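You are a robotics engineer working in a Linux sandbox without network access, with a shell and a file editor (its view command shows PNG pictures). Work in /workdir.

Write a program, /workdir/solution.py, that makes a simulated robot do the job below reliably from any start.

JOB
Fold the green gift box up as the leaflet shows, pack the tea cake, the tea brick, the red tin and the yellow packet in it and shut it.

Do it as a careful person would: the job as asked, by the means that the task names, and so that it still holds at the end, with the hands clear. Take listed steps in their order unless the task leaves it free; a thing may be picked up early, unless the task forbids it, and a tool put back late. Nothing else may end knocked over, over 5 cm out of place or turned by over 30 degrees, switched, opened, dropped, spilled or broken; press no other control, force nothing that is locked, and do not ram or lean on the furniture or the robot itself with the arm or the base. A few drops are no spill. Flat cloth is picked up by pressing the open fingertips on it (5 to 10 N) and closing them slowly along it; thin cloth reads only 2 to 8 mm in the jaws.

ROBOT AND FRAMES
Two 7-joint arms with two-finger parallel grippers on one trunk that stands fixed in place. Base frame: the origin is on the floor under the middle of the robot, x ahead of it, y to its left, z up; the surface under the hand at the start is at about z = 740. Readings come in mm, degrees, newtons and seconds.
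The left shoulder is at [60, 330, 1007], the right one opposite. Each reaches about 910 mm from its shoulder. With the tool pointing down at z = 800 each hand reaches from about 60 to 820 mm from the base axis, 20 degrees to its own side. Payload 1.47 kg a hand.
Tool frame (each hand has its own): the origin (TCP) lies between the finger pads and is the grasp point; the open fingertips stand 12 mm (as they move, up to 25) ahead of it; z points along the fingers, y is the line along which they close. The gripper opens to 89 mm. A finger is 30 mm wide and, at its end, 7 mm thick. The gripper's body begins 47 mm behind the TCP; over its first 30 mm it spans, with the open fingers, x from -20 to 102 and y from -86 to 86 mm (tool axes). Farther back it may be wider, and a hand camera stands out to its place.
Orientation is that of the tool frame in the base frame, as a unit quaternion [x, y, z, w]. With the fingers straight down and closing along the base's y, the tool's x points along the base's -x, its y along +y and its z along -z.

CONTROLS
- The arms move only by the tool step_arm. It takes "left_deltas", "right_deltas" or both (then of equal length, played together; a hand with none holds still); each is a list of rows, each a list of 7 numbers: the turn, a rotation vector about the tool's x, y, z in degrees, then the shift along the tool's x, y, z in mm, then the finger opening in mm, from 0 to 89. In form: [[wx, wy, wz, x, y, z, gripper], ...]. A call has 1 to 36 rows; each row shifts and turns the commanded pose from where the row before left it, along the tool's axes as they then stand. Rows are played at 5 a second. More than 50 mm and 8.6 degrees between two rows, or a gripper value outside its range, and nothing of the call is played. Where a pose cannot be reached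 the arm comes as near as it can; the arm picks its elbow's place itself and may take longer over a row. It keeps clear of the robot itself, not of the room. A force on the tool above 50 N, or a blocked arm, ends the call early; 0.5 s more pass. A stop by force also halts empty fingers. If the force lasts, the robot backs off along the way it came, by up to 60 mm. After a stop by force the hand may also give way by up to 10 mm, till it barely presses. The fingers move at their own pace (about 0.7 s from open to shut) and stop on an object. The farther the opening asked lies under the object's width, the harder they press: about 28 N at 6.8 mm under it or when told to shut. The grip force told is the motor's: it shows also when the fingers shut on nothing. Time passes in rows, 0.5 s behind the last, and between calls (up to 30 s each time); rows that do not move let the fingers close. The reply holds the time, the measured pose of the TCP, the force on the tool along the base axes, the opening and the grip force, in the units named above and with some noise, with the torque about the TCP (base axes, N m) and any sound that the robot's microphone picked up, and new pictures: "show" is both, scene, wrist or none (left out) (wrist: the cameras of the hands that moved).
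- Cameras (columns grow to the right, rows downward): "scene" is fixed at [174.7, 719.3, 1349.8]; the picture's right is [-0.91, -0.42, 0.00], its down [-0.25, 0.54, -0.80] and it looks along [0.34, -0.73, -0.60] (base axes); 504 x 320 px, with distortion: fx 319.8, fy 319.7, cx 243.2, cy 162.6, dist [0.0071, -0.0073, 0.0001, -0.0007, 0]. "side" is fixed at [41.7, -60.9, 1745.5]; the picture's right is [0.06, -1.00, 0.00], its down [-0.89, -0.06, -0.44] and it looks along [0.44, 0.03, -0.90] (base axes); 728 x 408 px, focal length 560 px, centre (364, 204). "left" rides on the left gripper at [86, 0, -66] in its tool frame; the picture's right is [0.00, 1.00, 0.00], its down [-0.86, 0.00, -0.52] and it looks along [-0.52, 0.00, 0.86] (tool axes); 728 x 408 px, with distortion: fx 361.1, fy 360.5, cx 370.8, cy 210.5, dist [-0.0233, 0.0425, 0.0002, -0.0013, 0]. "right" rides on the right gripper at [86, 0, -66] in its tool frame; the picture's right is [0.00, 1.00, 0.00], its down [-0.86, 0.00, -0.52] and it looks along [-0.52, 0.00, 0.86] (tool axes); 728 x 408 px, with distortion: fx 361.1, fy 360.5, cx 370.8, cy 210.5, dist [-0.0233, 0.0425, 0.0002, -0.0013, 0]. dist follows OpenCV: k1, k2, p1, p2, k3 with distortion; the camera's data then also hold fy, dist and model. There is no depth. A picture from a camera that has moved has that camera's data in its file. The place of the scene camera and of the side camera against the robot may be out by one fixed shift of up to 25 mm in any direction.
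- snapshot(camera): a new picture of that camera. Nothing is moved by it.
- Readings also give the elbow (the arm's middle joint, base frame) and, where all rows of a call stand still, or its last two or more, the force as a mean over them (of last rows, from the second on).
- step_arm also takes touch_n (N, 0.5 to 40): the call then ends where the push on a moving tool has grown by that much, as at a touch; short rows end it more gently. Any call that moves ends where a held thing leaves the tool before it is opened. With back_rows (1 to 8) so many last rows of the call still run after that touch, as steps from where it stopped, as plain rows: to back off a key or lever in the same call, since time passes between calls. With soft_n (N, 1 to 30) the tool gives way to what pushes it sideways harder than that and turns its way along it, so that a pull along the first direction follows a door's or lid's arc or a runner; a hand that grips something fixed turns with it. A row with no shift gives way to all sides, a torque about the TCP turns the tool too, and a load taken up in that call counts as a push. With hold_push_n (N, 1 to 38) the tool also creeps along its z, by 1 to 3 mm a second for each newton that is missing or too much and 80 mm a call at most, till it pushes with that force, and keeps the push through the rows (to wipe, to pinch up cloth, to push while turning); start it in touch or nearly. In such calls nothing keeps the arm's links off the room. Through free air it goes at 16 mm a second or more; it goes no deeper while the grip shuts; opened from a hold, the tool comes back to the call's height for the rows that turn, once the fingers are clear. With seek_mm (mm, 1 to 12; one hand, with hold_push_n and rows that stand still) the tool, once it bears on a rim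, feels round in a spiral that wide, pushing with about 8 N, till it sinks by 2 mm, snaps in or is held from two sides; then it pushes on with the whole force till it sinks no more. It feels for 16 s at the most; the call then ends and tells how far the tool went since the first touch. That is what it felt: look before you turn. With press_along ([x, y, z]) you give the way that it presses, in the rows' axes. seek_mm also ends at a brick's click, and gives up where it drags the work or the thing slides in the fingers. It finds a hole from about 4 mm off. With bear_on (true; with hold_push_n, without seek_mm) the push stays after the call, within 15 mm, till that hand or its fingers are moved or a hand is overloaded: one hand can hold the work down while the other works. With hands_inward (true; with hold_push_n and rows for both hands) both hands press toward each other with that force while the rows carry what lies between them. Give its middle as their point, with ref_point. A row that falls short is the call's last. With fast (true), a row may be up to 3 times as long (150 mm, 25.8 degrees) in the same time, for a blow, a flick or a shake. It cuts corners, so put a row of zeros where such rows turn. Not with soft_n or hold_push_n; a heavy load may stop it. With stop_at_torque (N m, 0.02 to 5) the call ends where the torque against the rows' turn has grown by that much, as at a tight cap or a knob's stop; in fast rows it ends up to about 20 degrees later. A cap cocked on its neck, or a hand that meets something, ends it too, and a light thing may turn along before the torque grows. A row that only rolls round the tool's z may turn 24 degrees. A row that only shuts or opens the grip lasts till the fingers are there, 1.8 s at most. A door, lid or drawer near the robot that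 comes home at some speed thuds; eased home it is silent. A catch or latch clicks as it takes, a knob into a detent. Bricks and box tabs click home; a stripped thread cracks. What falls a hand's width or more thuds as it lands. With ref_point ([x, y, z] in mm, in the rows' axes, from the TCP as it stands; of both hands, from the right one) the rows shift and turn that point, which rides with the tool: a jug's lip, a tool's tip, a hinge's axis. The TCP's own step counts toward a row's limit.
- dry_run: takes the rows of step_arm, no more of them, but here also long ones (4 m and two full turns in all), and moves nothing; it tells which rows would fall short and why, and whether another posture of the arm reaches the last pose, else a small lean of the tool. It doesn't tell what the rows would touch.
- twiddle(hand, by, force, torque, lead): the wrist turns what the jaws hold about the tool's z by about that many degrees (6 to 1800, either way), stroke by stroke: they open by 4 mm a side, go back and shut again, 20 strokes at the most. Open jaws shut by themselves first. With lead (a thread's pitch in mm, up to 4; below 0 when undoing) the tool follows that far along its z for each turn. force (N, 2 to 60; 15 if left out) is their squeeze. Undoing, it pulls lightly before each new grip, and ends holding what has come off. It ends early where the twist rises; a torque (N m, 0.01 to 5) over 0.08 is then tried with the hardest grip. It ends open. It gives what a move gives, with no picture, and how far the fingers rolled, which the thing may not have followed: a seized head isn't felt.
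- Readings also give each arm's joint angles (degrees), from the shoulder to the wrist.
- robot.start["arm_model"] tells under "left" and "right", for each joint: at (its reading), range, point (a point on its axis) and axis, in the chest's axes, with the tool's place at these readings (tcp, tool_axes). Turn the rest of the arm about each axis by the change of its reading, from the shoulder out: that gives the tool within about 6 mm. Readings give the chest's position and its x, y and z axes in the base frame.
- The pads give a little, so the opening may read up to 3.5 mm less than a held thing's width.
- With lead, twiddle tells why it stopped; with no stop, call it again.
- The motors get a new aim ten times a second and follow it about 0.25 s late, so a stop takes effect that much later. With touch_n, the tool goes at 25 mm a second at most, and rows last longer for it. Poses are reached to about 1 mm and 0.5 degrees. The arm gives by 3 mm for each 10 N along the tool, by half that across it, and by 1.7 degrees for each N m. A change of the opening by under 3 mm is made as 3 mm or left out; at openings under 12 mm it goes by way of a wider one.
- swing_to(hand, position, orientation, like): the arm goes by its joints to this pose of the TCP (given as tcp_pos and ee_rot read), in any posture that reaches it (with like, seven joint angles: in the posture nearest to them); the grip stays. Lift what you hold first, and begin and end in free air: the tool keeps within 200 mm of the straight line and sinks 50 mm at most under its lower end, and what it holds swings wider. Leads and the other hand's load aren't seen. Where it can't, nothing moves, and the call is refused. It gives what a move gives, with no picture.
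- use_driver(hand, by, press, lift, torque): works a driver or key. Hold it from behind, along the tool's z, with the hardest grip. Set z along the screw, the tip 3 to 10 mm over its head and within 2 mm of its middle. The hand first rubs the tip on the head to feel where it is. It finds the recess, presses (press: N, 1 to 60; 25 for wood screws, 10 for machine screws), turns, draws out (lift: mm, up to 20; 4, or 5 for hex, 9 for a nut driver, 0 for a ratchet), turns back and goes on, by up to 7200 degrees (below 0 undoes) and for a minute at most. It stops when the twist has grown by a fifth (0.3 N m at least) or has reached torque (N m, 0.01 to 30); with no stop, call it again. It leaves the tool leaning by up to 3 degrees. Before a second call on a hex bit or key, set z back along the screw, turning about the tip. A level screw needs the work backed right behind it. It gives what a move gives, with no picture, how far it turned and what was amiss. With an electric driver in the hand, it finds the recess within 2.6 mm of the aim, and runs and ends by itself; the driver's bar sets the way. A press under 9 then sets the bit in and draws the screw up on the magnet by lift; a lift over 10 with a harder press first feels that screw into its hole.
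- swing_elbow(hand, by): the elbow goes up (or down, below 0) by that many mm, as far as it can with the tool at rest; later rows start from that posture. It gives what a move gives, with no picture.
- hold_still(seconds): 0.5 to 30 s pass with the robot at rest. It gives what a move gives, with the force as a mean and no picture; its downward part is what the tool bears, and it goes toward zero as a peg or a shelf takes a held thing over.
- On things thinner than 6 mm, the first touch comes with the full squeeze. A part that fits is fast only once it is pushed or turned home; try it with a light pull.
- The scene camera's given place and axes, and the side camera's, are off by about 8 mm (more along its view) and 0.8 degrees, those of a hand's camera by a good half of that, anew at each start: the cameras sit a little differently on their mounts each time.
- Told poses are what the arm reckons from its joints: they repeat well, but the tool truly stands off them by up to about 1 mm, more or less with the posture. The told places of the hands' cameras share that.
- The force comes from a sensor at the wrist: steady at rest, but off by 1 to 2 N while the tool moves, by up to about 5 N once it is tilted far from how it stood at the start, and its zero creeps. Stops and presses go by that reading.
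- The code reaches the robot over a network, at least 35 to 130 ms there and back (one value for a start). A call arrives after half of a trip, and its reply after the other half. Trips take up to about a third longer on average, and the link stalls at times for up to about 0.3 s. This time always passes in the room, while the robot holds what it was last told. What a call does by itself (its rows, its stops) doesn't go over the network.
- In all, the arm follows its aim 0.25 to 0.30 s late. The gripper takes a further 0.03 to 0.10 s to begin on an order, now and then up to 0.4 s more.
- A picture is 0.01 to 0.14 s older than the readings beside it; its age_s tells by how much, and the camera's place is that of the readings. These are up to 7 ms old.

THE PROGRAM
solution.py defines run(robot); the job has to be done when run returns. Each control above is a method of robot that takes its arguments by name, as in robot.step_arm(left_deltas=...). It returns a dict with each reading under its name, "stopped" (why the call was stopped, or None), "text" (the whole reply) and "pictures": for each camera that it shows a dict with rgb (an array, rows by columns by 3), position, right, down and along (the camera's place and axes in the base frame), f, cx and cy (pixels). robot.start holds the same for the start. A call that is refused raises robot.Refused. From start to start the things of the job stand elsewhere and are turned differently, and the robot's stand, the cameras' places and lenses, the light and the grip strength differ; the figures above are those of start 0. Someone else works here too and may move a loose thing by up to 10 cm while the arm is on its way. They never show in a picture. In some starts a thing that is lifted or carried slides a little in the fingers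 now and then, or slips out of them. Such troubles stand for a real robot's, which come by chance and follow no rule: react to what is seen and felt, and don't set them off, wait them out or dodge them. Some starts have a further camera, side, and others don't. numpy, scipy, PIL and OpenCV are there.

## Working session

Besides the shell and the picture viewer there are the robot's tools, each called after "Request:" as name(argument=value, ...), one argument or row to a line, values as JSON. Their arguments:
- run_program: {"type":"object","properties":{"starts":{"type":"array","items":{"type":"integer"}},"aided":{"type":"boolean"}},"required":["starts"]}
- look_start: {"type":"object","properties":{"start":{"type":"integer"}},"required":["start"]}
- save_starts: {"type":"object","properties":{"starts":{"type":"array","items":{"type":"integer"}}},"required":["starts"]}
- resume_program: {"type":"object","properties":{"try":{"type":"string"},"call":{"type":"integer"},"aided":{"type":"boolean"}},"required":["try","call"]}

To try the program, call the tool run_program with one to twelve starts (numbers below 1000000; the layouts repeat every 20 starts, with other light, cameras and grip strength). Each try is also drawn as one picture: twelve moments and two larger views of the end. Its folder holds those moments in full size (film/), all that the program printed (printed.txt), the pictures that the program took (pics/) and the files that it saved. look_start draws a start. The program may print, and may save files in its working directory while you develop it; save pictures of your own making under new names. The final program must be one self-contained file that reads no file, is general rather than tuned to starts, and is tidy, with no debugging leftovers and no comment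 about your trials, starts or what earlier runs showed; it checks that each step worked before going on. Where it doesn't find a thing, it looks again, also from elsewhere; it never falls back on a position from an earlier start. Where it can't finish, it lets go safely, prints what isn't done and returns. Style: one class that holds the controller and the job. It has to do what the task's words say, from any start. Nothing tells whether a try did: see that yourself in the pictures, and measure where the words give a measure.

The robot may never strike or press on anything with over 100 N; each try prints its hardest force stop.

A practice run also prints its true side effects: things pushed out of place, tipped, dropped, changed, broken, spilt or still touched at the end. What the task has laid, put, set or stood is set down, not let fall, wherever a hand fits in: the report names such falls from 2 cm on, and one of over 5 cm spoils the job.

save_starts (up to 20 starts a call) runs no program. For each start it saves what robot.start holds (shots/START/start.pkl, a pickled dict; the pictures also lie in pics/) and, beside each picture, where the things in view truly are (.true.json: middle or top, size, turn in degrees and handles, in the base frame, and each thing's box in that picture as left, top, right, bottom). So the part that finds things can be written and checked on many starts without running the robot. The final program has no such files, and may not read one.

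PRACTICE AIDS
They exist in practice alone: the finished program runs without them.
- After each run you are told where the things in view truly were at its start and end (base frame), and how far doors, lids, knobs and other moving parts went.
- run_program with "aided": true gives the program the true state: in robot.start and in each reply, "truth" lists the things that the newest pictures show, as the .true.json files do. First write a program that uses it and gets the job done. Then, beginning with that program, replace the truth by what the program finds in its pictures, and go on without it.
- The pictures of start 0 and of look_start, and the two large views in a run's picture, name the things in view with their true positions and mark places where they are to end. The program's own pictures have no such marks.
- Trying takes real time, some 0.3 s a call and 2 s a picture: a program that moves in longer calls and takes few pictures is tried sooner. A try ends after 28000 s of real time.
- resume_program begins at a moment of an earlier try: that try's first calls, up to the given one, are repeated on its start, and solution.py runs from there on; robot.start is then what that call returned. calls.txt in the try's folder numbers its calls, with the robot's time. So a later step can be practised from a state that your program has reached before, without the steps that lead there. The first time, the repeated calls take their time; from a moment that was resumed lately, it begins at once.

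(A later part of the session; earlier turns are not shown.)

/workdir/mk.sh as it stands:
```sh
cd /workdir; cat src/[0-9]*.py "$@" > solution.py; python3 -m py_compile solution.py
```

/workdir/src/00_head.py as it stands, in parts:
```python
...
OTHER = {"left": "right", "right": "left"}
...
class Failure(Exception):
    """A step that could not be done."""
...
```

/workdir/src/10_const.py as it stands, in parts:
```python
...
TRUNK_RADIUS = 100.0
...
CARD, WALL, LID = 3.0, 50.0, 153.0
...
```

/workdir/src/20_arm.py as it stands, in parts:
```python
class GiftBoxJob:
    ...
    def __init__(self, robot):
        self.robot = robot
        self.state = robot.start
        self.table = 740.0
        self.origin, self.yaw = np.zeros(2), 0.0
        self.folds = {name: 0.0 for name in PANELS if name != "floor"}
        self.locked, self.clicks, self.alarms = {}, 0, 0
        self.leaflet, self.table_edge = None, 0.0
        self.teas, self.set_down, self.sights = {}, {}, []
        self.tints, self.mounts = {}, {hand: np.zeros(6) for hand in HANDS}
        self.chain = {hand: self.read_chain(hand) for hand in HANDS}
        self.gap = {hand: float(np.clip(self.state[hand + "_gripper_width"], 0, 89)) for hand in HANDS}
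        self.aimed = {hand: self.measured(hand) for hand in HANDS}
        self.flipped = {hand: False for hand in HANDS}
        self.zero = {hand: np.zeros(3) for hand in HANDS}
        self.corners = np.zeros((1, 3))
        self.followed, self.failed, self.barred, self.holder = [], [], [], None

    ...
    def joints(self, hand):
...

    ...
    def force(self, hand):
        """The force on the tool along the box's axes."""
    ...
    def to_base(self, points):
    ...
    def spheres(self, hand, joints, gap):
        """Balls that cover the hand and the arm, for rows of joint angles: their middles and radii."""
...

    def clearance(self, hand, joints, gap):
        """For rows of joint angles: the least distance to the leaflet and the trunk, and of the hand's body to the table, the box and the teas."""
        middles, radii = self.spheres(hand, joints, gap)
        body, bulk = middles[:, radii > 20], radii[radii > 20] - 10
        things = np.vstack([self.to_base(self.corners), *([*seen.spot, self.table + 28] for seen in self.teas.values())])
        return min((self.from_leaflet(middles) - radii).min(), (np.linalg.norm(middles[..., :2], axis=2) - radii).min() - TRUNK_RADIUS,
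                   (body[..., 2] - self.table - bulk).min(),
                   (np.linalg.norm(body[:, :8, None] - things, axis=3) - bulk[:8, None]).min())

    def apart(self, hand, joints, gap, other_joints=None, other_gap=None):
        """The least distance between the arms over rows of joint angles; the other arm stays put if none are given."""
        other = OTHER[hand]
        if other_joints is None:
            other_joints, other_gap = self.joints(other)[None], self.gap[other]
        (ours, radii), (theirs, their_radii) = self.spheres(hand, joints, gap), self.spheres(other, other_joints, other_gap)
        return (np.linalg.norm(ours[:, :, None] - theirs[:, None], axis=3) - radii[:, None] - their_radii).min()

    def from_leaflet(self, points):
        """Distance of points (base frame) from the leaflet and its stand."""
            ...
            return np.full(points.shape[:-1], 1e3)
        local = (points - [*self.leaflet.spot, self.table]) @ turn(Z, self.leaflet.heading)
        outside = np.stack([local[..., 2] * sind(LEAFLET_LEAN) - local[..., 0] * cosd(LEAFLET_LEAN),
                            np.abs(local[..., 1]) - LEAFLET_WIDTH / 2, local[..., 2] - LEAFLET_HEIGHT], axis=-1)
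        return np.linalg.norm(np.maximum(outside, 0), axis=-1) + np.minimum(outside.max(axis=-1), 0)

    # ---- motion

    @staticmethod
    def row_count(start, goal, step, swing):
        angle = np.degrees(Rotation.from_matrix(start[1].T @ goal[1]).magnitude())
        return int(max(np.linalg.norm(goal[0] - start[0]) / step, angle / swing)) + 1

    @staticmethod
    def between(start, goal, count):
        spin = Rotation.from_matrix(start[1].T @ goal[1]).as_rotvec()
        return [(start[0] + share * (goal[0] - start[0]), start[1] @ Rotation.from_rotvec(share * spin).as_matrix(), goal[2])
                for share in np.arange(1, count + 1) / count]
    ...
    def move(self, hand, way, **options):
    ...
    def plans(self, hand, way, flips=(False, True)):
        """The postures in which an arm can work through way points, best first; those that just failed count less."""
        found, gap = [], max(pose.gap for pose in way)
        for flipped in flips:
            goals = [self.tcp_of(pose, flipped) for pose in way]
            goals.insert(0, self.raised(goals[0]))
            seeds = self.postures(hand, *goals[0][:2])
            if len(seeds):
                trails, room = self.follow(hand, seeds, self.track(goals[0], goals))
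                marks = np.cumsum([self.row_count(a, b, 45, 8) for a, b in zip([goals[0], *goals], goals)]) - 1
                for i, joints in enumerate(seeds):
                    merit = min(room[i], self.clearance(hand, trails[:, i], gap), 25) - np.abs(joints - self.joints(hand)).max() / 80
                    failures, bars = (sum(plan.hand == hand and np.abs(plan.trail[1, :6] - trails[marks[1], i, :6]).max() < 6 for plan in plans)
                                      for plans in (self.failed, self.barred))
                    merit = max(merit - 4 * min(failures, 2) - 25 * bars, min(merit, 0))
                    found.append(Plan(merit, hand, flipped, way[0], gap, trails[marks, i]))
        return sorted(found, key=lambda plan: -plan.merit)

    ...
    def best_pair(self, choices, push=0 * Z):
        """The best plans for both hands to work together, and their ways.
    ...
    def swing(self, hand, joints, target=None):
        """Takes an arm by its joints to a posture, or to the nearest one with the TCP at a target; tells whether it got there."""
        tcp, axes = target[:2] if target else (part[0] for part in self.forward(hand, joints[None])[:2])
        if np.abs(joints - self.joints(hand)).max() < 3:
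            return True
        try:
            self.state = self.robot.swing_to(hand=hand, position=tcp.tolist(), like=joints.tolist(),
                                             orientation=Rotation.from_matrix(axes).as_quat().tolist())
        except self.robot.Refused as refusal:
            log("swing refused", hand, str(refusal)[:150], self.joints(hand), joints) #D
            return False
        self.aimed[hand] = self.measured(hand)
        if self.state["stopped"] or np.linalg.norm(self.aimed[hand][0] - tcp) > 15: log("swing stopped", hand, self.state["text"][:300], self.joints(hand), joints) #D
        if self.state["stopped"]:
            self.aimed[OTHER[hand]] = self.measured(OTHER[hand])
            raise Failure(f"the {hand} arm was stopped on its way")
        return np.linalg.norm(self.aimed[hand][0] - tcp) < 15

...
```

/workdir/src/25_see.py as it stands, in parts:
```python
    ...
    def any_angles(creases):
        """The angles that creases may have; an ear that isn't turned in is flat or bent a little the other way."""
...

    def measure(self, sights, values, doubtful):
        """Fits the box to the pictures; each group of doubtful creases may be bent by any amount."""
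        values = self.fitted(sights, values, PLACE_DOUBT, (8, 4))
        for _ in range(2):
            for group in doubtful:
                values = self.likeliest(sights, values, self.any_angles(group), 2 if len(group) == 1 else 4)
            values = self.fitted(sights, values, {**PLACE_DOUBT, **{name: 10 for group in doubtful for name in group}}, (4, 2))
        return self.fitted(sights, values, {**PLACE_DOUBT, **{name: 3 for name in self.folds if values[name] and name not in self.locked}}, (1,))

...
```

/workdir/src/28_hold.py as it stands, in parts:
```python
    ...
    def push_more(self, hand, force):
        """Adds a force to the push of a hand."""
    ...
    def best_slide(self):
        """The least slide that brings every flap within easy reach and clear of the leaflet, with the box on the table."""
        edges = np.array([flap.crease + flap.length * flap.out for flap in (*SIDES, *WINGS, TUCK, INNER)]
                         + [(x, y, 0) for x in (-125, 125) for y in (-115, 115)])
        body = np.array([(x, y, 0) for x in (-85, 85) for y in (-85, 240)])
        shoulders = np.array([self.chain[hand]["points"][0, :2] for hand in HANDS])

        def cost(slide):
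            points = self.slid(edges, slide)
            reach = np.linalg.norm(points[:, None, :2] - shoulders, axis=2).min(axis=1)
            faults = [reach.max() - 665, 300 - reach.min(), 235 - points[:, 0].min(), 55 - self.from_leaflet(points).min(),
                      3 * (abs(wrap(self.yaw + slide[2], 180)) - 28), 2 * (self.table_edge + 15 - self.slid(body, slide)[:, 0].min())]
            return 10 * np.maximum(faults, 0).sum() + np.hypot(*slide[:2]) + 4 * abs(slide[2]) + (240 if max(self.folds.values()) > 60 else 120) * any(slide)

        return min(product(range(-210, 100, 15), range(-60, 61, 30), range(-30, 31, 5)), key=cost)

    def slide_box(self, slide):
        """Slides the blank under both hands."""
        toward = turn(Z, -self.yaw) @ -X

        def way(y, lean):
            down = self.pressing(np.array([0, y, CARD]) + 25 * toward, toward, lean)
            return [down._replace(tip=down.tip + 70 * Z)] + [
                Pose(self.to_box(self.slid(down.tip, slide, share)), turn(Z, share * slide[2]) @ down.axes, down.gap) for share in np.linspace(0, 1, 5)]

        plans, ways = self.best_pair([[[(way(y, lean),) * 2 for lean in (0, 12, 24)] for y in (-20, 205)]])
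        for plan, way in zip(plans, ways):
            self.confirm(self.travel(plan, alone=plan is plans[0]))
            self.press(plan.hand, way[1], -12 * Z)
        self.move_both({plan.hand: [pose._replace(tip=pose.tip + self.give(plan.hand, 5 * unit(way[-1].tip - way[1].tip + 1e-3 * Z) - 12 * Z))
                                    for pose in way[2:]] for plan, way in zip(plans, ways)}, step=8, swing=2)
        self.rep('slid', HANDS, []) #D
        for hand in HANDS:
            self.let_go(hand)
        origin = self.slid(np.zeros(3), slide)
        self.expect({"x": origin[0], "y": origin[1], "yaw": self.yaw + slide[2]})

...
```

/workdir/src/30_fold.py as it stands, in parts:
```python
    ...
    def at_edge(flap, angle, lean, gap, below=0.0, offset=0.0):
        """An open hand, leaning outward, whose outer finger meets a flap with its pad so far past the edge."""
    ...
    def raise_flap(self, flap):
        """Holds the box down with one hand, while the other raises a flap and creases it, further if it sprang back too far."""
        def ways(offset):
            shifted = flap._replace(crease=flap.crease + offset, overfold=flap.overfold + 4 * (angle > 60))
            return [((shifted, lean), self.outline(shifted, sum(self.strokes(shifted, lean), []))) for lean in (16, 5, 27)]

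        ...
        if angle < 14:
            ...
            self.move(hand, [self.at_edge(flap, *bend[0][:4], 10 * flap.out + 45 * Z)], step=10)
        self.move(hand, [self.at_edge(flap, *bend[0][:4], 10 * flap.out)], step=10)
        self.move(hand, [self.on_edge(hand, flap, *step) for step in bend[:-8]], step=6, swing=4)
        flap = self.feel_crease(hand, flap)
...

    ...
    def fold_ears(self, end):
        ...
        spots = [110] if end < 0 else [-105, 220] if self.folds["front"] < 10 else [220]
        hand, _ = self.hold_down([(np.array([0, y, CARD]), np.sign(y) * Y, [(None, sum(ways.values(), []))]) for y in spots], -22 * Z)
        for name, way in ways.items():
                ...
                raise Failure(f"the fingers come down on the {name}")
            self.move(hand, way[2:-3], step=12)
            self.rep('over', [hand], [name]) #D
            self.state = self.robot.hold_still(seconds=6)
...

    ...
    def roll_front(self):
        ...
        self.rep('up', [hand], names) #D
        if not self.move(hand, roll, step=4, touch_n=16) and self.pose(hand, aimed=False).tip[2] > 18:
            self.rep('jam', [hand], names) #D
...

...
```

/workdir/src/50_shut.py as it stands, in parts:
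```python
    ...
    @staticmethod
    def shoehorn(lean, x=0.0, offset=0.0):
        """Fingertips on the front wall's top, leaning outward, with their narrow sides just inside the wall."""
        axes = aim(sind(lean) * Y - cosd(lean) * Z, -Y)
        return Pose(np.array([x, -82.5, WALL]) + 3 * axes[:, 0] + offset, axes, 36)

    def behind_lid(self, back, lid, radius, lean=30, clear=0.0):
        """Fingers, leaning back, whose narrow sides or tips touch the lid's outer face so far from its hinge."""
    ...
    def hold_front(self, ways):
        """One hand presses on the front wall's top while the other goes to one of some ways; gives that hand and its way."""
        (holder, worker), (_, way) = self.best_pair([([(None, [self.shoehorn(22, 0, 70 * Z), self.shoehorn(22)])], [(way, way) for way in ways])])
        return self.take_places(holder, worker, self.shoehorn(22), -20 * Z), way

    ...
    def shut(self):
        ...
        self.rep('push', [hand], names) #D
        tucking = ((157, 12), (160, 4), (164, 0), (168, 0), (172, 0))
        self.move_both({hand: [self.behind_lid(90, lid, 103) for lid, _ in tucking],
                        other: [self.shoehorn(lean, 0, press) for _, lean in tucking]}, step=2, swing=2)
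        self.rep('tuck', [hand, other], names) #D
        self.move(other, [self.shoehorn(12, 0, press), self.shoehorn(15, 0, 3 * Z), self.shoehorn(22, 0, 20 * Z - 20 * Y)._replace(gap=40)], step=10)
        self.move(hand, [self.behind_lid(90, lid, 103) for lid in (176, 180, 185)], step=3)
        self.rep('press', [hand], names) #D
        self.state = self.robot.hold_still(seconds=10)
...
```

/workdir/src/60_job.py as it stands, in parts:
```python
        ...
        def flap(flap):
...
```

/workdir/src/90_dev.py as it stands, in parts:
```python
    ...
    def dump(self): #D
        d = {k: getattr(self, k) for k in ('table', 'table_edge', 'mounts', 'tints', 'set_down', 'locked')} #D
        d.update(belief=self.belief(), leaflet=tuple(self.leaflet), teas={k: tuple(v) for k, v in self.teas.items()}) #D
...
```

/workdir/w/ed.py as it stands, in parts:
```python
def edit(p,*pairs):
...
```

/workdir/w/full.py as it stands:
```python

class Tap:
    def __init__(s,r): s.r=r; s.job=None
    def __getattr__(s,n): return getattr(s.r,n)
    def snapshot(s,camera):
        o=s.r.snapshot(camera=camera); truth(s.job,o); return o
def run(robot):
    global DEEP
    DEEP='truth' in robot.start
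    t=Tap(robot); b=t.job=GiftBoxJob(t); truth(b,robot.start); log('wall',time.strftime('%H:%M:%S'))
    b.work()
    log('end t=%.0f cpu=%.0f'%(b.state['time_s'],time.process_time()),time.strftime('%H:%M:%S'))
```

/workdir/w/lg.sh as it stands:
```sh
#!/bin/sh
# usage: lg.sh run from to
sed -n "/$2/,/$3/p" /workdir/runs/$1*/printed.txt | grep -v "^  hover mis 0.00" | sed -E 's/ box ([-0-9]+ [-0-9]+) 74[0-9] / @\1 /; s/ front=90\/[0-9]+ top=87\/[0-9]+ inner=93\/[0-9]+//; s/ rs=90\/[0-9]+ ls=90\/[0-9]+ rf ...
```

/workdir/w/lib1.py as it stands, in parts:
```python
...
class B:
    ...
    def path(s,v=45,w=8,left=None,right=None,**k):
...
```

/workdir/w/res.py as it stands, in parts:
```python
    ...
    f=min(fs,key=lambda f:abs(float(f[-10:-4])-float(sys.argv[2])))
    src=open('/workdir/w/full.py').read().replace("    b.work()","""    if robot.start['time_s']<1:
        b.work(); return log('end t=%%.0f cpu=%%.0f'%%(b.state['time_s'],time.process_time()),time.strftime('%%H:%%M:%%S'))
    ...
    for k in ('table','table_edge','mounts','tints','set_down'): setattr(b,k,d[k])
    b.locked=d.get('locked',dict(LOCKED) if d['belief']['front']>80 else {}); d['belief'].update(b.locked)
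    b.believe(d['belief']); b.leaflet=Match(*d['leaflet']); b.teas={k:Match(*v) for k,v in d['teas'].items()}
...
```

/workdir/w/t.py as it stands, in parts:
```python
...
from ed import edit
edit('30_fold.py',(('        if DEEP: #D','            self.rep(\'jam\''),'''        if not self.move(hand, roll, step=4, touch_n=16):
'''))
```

```bash
cd /workdir; for s in 81 93; do grep -A3 "== raise the tuck" runs/073_start$s/printed.txt | grep press | cut -c1-90; done; grep -h -A4 "== raise the tuck" runs/073*/printed.txt | grep press | sed -E 's/.*F\[(.*)\].*/\1/' | awk '{printf "%s ",$3}'; echo; w/lg.sh 073_start94 "== make room" "come down" | grep -E "^==|slide|slid|look|Trouble|shift" | sed -E 's/vs truth [-0-9. ]+//' | cut -c1-150; awk '$2>1218 && $2<1232' runs/073_start88/calls.txt
```

```text
  press l [  3.5 168.1   7.4] F[ 2.1 -9.  37.5] g65.4 box 525 58 742 165 0
  press l [  4.  168.3   7.1] F[ 1.9 -8.  38.6] g65.7 box 526 59 742 165 0
  press l [  3.9 168.    8.2] F[ 0.8 -7.5 36.6] g64.8 box 370 63 742 179 0
  press l [  3.1 167.3   8.4] F[ 0.6 -6.2 36.2] g64.3 box 367 66 741 180 0
39.5 37.5 38.6 36.6 38.3 37.9 32.2 37.5 34.2 36.6 36.2 39.1 39.5 36.1 
== make room t=93 cpu=39
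slide (15, 0, 20)
 slid l [32.2 -0.8 2. ] F[-2.9 0.4 9.9] g61.4 r [-46.9 209.6 1.9] F[3.7 3.2 9.1] g61.4 @483 18 143 0
 look mis 0.002 vs last 6.4 -10.4 -19.3
== make room t=154 cpu=53
slide (0, 30, 15)
 slid l [ 54.9 -21.7 5. ] F[-4. 1.5 9.1] g62.1 r [ -2. 197.6 1.3] F[2.8 4.1 9.5] g61.4 @478 40 151 0
 look mis 0.002 vs last 10.8 -16.5 -6.6
== make room t=199 cpu=61
slide (0, 0, 10)
Trouble while trying to make room: a hand met too much resistance.
 look mis 0.002 vs last -3.6 1.6 4.4
 look mis 0.003 vs last 1.0 0.2 -0.0 rs=89/90 rfe=-27/-27 rbe=-27/-27
== raise the left side t=321 cpu=81
 look mis 0.003 vs last -0.9 0.6 -0.1 rs=89/90 ls=89/145 rfe=-27/-27 lfe=-20/-24 rbe=-27/-27 lbe=-21/-21
== turn the back ears in t=405 cpu=90
Trouble while trying to turn the back ears in: the fingers come down on the left back ear.
550 1220.0 s swing_to
551 1221.3 s step_arm
552 1221.4 s snapshot
553 1222.9 s step_arm
554 1225.4 s step_arm
555 1226.2 s swing_to
556 1227.8 s step_arm
557 1228.6 s step_arm
```

```bash
cd /workdir; cat > /tmp/e.py <<'E'
import sys; sys.path.insert(0,'/workdir/w'); from ed import edit
edit('20_arm.py',
 ('self.locked, self.clicks, self.alarms = {}, 0, 0','self.locked, self.turned, self.clicks, self.alarms, self.slides = {}, set(), 0, 0, 0'),
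 (('    def clearance(self, hand, joints, gap):','    def apart('),'''    def clearance(self, hand, joints, gap, working=None):
        """For rows of joint angles: the least distance to the leaflet and the trunk, and of the hand's body to the table, the box and the teas.

        From the row on at which the hand is working, panels that stand high don't count, for it moves them.
        """
        middles, radii = self.spheres(hand, joints, gap)
        body, bulk = middles[:, radii > 20], radii[radii > 20] - 10
        things = np.vstack([self.to_base(self.corners), *([*seen.spot, self.table + 28] for seen in self.teas.values())])
        from_things = np.linalg.norm(body[:, :8, None] - things, axis=3) - bulk[:8, None]
        from_things[working or len(joints):, :, things[:, 2] > self.table + WALL + 12] = np.inf
        return min((self.from_leaflet(middles) - radii).min(), (np.linalg.norm(middles[..., :2], axis=2) - radii).min() - TRUNK_RADIUS,
                   (body[..., 2] - self.table - bulk).min(), from_things.min())

'''),
 ('self.clearance(hand, trails[:, i], gap), 25)','self.clearance(hand, trails[:, i], gap, marks[:3][-1] + 1), 25)'),
 ('self.state["text"][:300], self.joints(hand), joints) #D','self.state["stopped"], self.joints(hand), joints) #D'))
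edit('25_see.py',
 (('    @staticmethod\n    def any_angles','    def measure('),'''    def any_angles(self, creases):
        """The angles that creases may have; an ear that wasn't turned in is flat or bent a little the other way."""
        if creases[0].endswith("ear"):
            return {creases[0]: np.r_[-45:1:5, 40:121:5] if creases[0] in self.turned else range(-45, 1, 5)}
        return dict.fromkeys(creases, range(0, 121, 5 * len(creases)))

'''))
edit('30_fold.py',
 ('''            self.move(hand, way[2:-3], step=12)
''','''            self.turned.add(name)
            self.move(hand, way[2:-3], step=12)
'''),
 ('for y in spots], -22 * Z)','for y in spots], -30 * Z)'),
 ('step=4, touch_n=16)','step=4, touch_n=24)'),
 ('''        self.move(hand, [self.at_edge(flap, *bend[0][:4], 10 * flap.out)], step=10)
''','''        self.push_more(OTHER[hand], 8 * Z - 4 * flap.out)
        self.move(hand, [self.at_edge(flap, *bend[0][:4], 10 * flap.out)], step=10)
'''))
edit('28_hold.py',
 ('''        plans, ways = self.best_pair([[[(way(y, lean),) * 2 for lean in (0, 12, 24)] for y in (-20, 205)]])
''','''        # The farther apart the hands are, the less they slip in turning it.
        spots = [(front, back) for front in (-105, -20)[self.folds["front"] > 10:] for back in (255, 205)]
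        plans, ways = self.best_pair([[[(way(y, lean),) * 2 for lean in (0, 12, 24)] for y in pair] for pair in spots])
        self.slides += 1
'''),
 ('''        return min(product(range(-210, 100, 15), range(-60, 61, 30), range(-30, 31, 5)), key=cost)''',
  '''        return min(product(range(-210, 100, 15), range(-60, 61, 30), range(-30, 31, 5)), key=cost) if self.slides < 7 else (0, 0, 0)'''))
edit('50_shut.py',
 ('np.array([x, -82.5, WALL]) + 3 * axes[:, 0] + offset, axes, 36)','np.array([0, -83, WALL]) + offset, axes, 36)'),
 ('def shoehorn(lean, x=0.0, offset=0.0):','def shoehorn(lean, offset=0.0):'),
 ('self.shoehorn(22, 0, 70 * Z)','self.shoehorn(22, 70 * Z)'),
 ('self.shoehorn(22), -20 * Z), way','self.shoehorn(22), 4 * Y - 20 * Z), way'),
 ('(168, 0), (172, 0))','(168, 0), (172, 6))'),
 ('[self.shoehorn(lean, 0, press) for','[self.shoehorn(lean, press) for'),
 ('''        self.move(other, [self.shoehorn(12, 0, press), self.shoehorn(15, 0, 3 * Z), self.shoehorn(22, 0, 20 * Z - 20 * Y)._replace(gap=40)], step=10)
        self.move(hand, [self.behind_lid(90, lid, 103) for lid in (176, 180, 185)], step=3)
''','''        if self.force(hand)[2] > 10:
            raise Failure("the tuck flap catches on the front wall")
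        self.move(other, [self.shoehorn(14, press), self.shoehorn(17, 3 * Z), self.shoehorn(22, 20 * Z - 20 * Y)._replace(gap=40)], step=10)
        self.move(hand, [self.behind_lid(90, lid, 103) for lid in (176, 180, 185)], step=3)
'''))
edit('90_dev.py',("'set_down', 'locked')","'set_down', 'locked', 'turned')"))
E
python3 /tmp/e.py; sed -i "s/    b.locked=d.get('locked'/    b.turned=d.get('turned',{k for k,v in d['belief'].items() if k.endswith('ear') and v>60}); b.locked=d.get('locked'/" w/res.py; sh mk.sh w/full.py; cd w;  export OMP_NUM_THREADS=1; (python3 r1.py 0 1 4 5 6 8 > o1.txt 2>&1 &); python3 r1.py 11 14 15 16 17 19 > o2.txt 2>&1; sleep 15; cat o1.txt o2.txt | cut -c1-160; python3 res.py 073.83 | tail -8 | cut -c1-12 | tr '\n' ' '
```

```text
0 room (-15,0,-15) 31s/758
1 room (-15,30,0) 31s/757
4 room (-120,0,0) cket>110 | wings 12(22,22,31;100) 36s/792
5 room (-60,0,0) 34s/760
6 room (75,-60,-5) | pack p6 p10 37s/758
8 room (-60,0,0) cket>71 | be !1 | wings 11(22,22,47;110) 35s/781
11 room (-120,0,0) | wings 13(22,22,47;110) 36s/770
14 room (15,0,20) rick>50 28s/775
15 room (-45,0,0) | wings 14(22,22,47;110) | pack p5 32s/772
16 room (-60,-30,0) rick>50 | wings 11(22,22,31;100) 35s/789
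17 room (30,0,0) rick>45 | sides 10(16,24,13;010) | pack p11 p2 42s/768
19 room (-15,0,5) | wings 9(24,19,15;110) 38s/761
1004.7 442 x 1054.8 464 x 1119.9 491 x 1165.3 509 x 1199.2 514 x 1232.3 518 x 1265.5 522 x 1298.6 526 x 
```

```bash
cd /workdir/w; python3 res.py 073.83 1054.8 "sh=b.shoehorn; n=[0]; s0=b.shut
    def shut():
        n[0]+=1; b.shoehorn=(lambda lean,offset=0.0: sh(lean,offset)._replace(tip=sh(lean,offset).tip-7*Y)) if n[0]==1 else sh; s0()
    b.shut=shut; b.work(18)"
```

```text
073_start83 call 464
```

Request:
resume_program(
  try="073_start83",
  call=464,
  aided=true,
)

```text
start 83: the program ran to its end; ended at 1586 s after 170 calls; force stops 0; side effects: none; picture: runs/074_start83/film.png
truly, at the start (base frame, mm): green gift box middle [448.0, 26.0, 741.0], turned 178.0 degrees; tea cake middle [452.0, 403.0, 750.0], turned -1.0 degrees; green gift box inside top [448.0, 24.0, 743.0], turned 178.0 degrees; tea brick middle [576.0, -296.0, 749.0], turned -21.0 degrees; red tin middle [374.0, 318.0, 750.0], turned 95.0 degrees; yellow packet middle [369.0, -419.0, 750.0], turned -163.0 degrees; green gift box left lid wing middle [539.0, -187.0, 741.0], turned to 0.0 degrees (shut 90.0, open 0.0); green gift box lid flap middle [435.0, -275.0, 741.0], turned to 0.0 degrees (shut 90.0, open 0.0); green gift box lid middle [439.0, -179.0, 741.0], turned to 0.0 degrees (shut 90.0, open 0.0); green gift box left back ear middle [553.0, -83.0, 741.0], turned to 0.0 degrees (shut 90.0, open 0.0); green gift box inner wall middle [455.0, 184.0, 741.0], turned to 0.0 degrees (shut 90.0, open 0.0); green gift box wall top middle [454.0, 158.0, 741.0], turned to -0.0 degrees (shut 90.0, open 0.0); green gift box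 front wall middle [452.0, 131.0, 741.0], turned to -0.0 degrees (shut 90.0, open 0.0); green gift box right front ear middle [343.0, 138.0, 741.0], turned to -0.0 degrees (shut 90.0, open 0.0); green gift box back wall middle [443.0, -79.0, 741.0], turned to -0.0 degrees (shut 90.0, open 0.0); green gift box right lid wing middle [339.0, -178.0, 741.0], turned to 0.0 degrees (shut 90.0, open 0.0)
truly, at the end (base frame, mm): green gift box middle [461.0, 22.0, 741.0], turned 178.0 degrees; tea cake middle [501.0, 55.0, 753.0], turned 132.0 degrees; green gift box inside top [461.0, 21.0, 743.0], turned 178.0 degrees; tea brick middle [426.0, 59.0, 752.0], turned 88.0 degrees; red tin middle [497.0, -16.0, 753.0], turned 143.0 degrees; yellow packet middle [427.0, -15.0, 753.0], turned 88.0 degrees; green gift box lid flap middle [458.0, -77.0, 932.0], turned to 84.9 degrees (shut 90.0, open 0.0); green gift box lid middle [457.0, -94.0, 853.0], turned to 40.4 degrees (shut 90.0, open 0.0); green gift box right lid wing middle [374.0, -73.0, 857.0], turned to 84.5 degrees (shut 90.0, open 0.0); green gift box left lid wing middle [542.0, -78.0, 857.0], turned to 84.4 degrees (shut 90.0, open 0.0); green gift box wall top middle [464.0, 101.0, 789.0], turned to 89.3 degrees (shut 90.0, open 0.0); green gift box front wall middle [464.0, 104.0, 765.0], turned to 89.4 degrees (shut 90.0, open 0.0); green gift box right front ear middle [406.0, 103.0, 765.0], turned to 89.6 degrees (shut 90.0, open 0.0); green gift box inner wall middle [464.0, 97.0, 765.0], turned to 89.8 degrees (shut 90.0, open 0.0); green gift box left front ear middle [521.0, 99.0, 765.0], turned to 89.6 degrees (shut 90.0, open 0.0); green gift box back wall middle [458.0, -75.0, 759.0], turned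 to 47.6 degrees (shut 90.0, open 0.0)
truly, parts that move: green gift box left lid wing turns from 90 (shut) to 0 (open) degrees: 0 at the start, 0 to 143.8 on the way, 84.4 at the end; green gift box lid flap turns from 90 (shut) to 0 (open) degrees: 0 at the start, 0 to 142.7 on the way, 84.9 at the end; green gift box lid turns from 90 (shut) to 0 (open) degrees: 0 at the start, -1 to 74.4 on the way, 40.4 at the end; green gift box left back ear turns from 90 (shut) to 0 (open) degrees: 0 at the start, -43.4 to 155.2 on the way, 90.3 at the end; green gift box inner wall turns from 90 (shut) to 0 (open) degrees: 0 at the start, 0 to 107.2 on the way, 89.8 at the end; green gift box wall top turns from 90 (shut) to 0 (open) degrees: -0 at the start, -0 to 97.9 on the way, 89.3 at the end; green gift box front wall turns from 90 (shut) to 0 (open) degrees: -0 at the start, -0.1 to 90.6 on the way, 89.4 at the end; green gift box right front ear turns from 90 (shut) to 0 (open) degrees: -0 at the start, -52.8 to 151 on the way, 89.6 at the end
29/41 tuck=105/85 rs=86/89 ls=94/89 rfe=78/90 lfe=61/90 rbe=105/91 lbe=99/90 rw=80/84 lw=96/84
== shut the lid t=1310 cpu=121
pair 23 ('left', 18, 18, 66, 0, 0, 0)
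  hover mis 0.019 vs truth 1.7 -8.3 -0.3 vs last -2.1 0.2 -0.1
  press l [ -0.  -81.8  51.6] F[ 1.8 -1.7 20.2] g37.2 box 460 23 741 178 0
  hover mis 0.035 vs truth 2.9 -9.2 -2.2 vs last -0.9 -0.7 -2.0
  shift 6.8
  push r [-1.2 -7.8 94.8] F[-0.2  4.8  2.7] g36.1 back=91 lid=60 tuck=88 box 460 23 741 178 0
  tuck r [ -1.6 -16.5  81.1] F[ 6.3 11.4 21.3] g38.0 l [ -0.2 -83.3  49.4] F[ 0.  -3.  14.6] g36.9 back=91 lid=71 tuck=127 box 461 23 741 178 0
Trouble while trying to shut the lid: the tuck flap catches on the front wall.
searches 4
  look mis 0.038 vs truth 3.5 -8.7 -0.3 vs last 0.7 -0.2 -0.1 front=78/89 top=99/89 inner=97/90 back=62/48 lid=28/40 tuck=105/85 rs=86/89 ls=94/89 rfe=78/90 lfe=61/90 rbe=105/91 lbe=99/90 rw=80/84 lw=96/84
== shut the lid t=1395 cpu=166
pair 23 ('left', 18, 18, 66, 0, 0, 0)
  hover mis 0.020 vs truth 0.9 -8.3 -0.7 vs last -2.6 0.3 -0.4
  press l [ -0.2 -81.6  51.7] F[ 1.1 -2.7 17.4] g37.2 box 461 23 741 178 0
  hover mis 0.034 vs truth 2.2 -9.8 -2.3 vs last -1.3 -1.1 -2.0
  shift 7.3
  caught r [-1.4  0.5 91. ] F[ 0.1 -0.2  1.4] g35.7 back=89 lid=62 tuck=85 rw=87 lw=87 box 461 23 741 178 0
Trouble while trying to shut the lid: the lid's wings catch on the sides.
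searches 4
  look mis 0.037 vs truth 3.1 -9.1 -0.1 vs last -0.4 -0.4 0.2 front=78/89 top=95/89 inner=102/90 back=62/48 lid=29/40 tuck=105/85 rs=86/89 ls=93/89 rfe=75/90 lfe=61/90 rbe=107/91 lbe=100/90 rw=80/84 lw=96/84
== shut the lid t=1474 cpu=188
pair 19 ('left', 14, 14, 66, 0, 0, 0)
  hover mis 0.017 vs truth 0.6 -8.9 -0.4 vs last -2.5 0.1 -0.3
  press l [  1.6 -82.4  50.5] F[ 1.8 -5.5 20.9] g37.6 box 461 23 741 178 0
  hover mis 0.033 vs truth 0.4 -9.5 -0.7 vs last -2.7 -0.4 -0.6
  shift 4.4
  push r [-1.9 -8.7 94.8] F[-0.3  5.4  2.9] g36.5 back=91 lid=61 tuck=87 box 461 22 741 178 0
  tuck r [ -1.5 -17.7  81.2] F[ 4.7 14.1 24. ] g38.0 l [  1.5 -83.2  48.4] F[ 0.2 -6.4 16.6] g37.6 back=91 lid=72 tuck=127 box 461 22 741 178 0
Trouble while trying to shut the lid: the tuck flap catches on the front wall.
searches 4
  look mis 0.038 vs truth 3.9 -7.9 -0.5 vs last 0.8 0.2 -0.4 front=79/89 top=97/89 inner=99/90 back=61/48 lid=29/40 tuck=105/85 rs=87/89 ls=94/89 rfe=78/90 lfe=60/90 rbe=106/92 lbe=100/90 rw=80/84 lw=95/84
Giving up: could not shut the lid. Not done: shut the lid.
end t=1586 cpu=235 15:17:44
```

```bash
cd /workdir; ls; wc -l src/*; cat mk.sh; mkdir -p bak/src_1520; cp src/* bak/src_1520/; ls runs | tail -20
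```

```text
__pycache__
bak
mk.sh
pics
runs
shots
solution.py
src
start0
w
   64 src/00_head.py
   22 src/05_dev.py
   21 src/10_const.py
  127 src/12_model.py
  369 src/20_arm.py
  166 src/24_vision.py
  168 src/25_see.py
  123 src/28_hold.py
  294 src/30_fold.py
  104 src/40_pack.py
  104 src/50_shut.py
   73 src/60_job.py
   24 src/90_dev.py
 1659 total
cd /workdir; cat src/[0-9]*.py "$@" > solution.py; python3 -m py_compile solution.py
072_start72
072_start73
072_start75
072_start76
072_start78
072_start79
072_start84
073_start80
073_start81
073_start82
073_start83
073_start87
073_start88
073_start90
073_start92
073_start93
073_start94
073_start97
073_start98
074_start83
```

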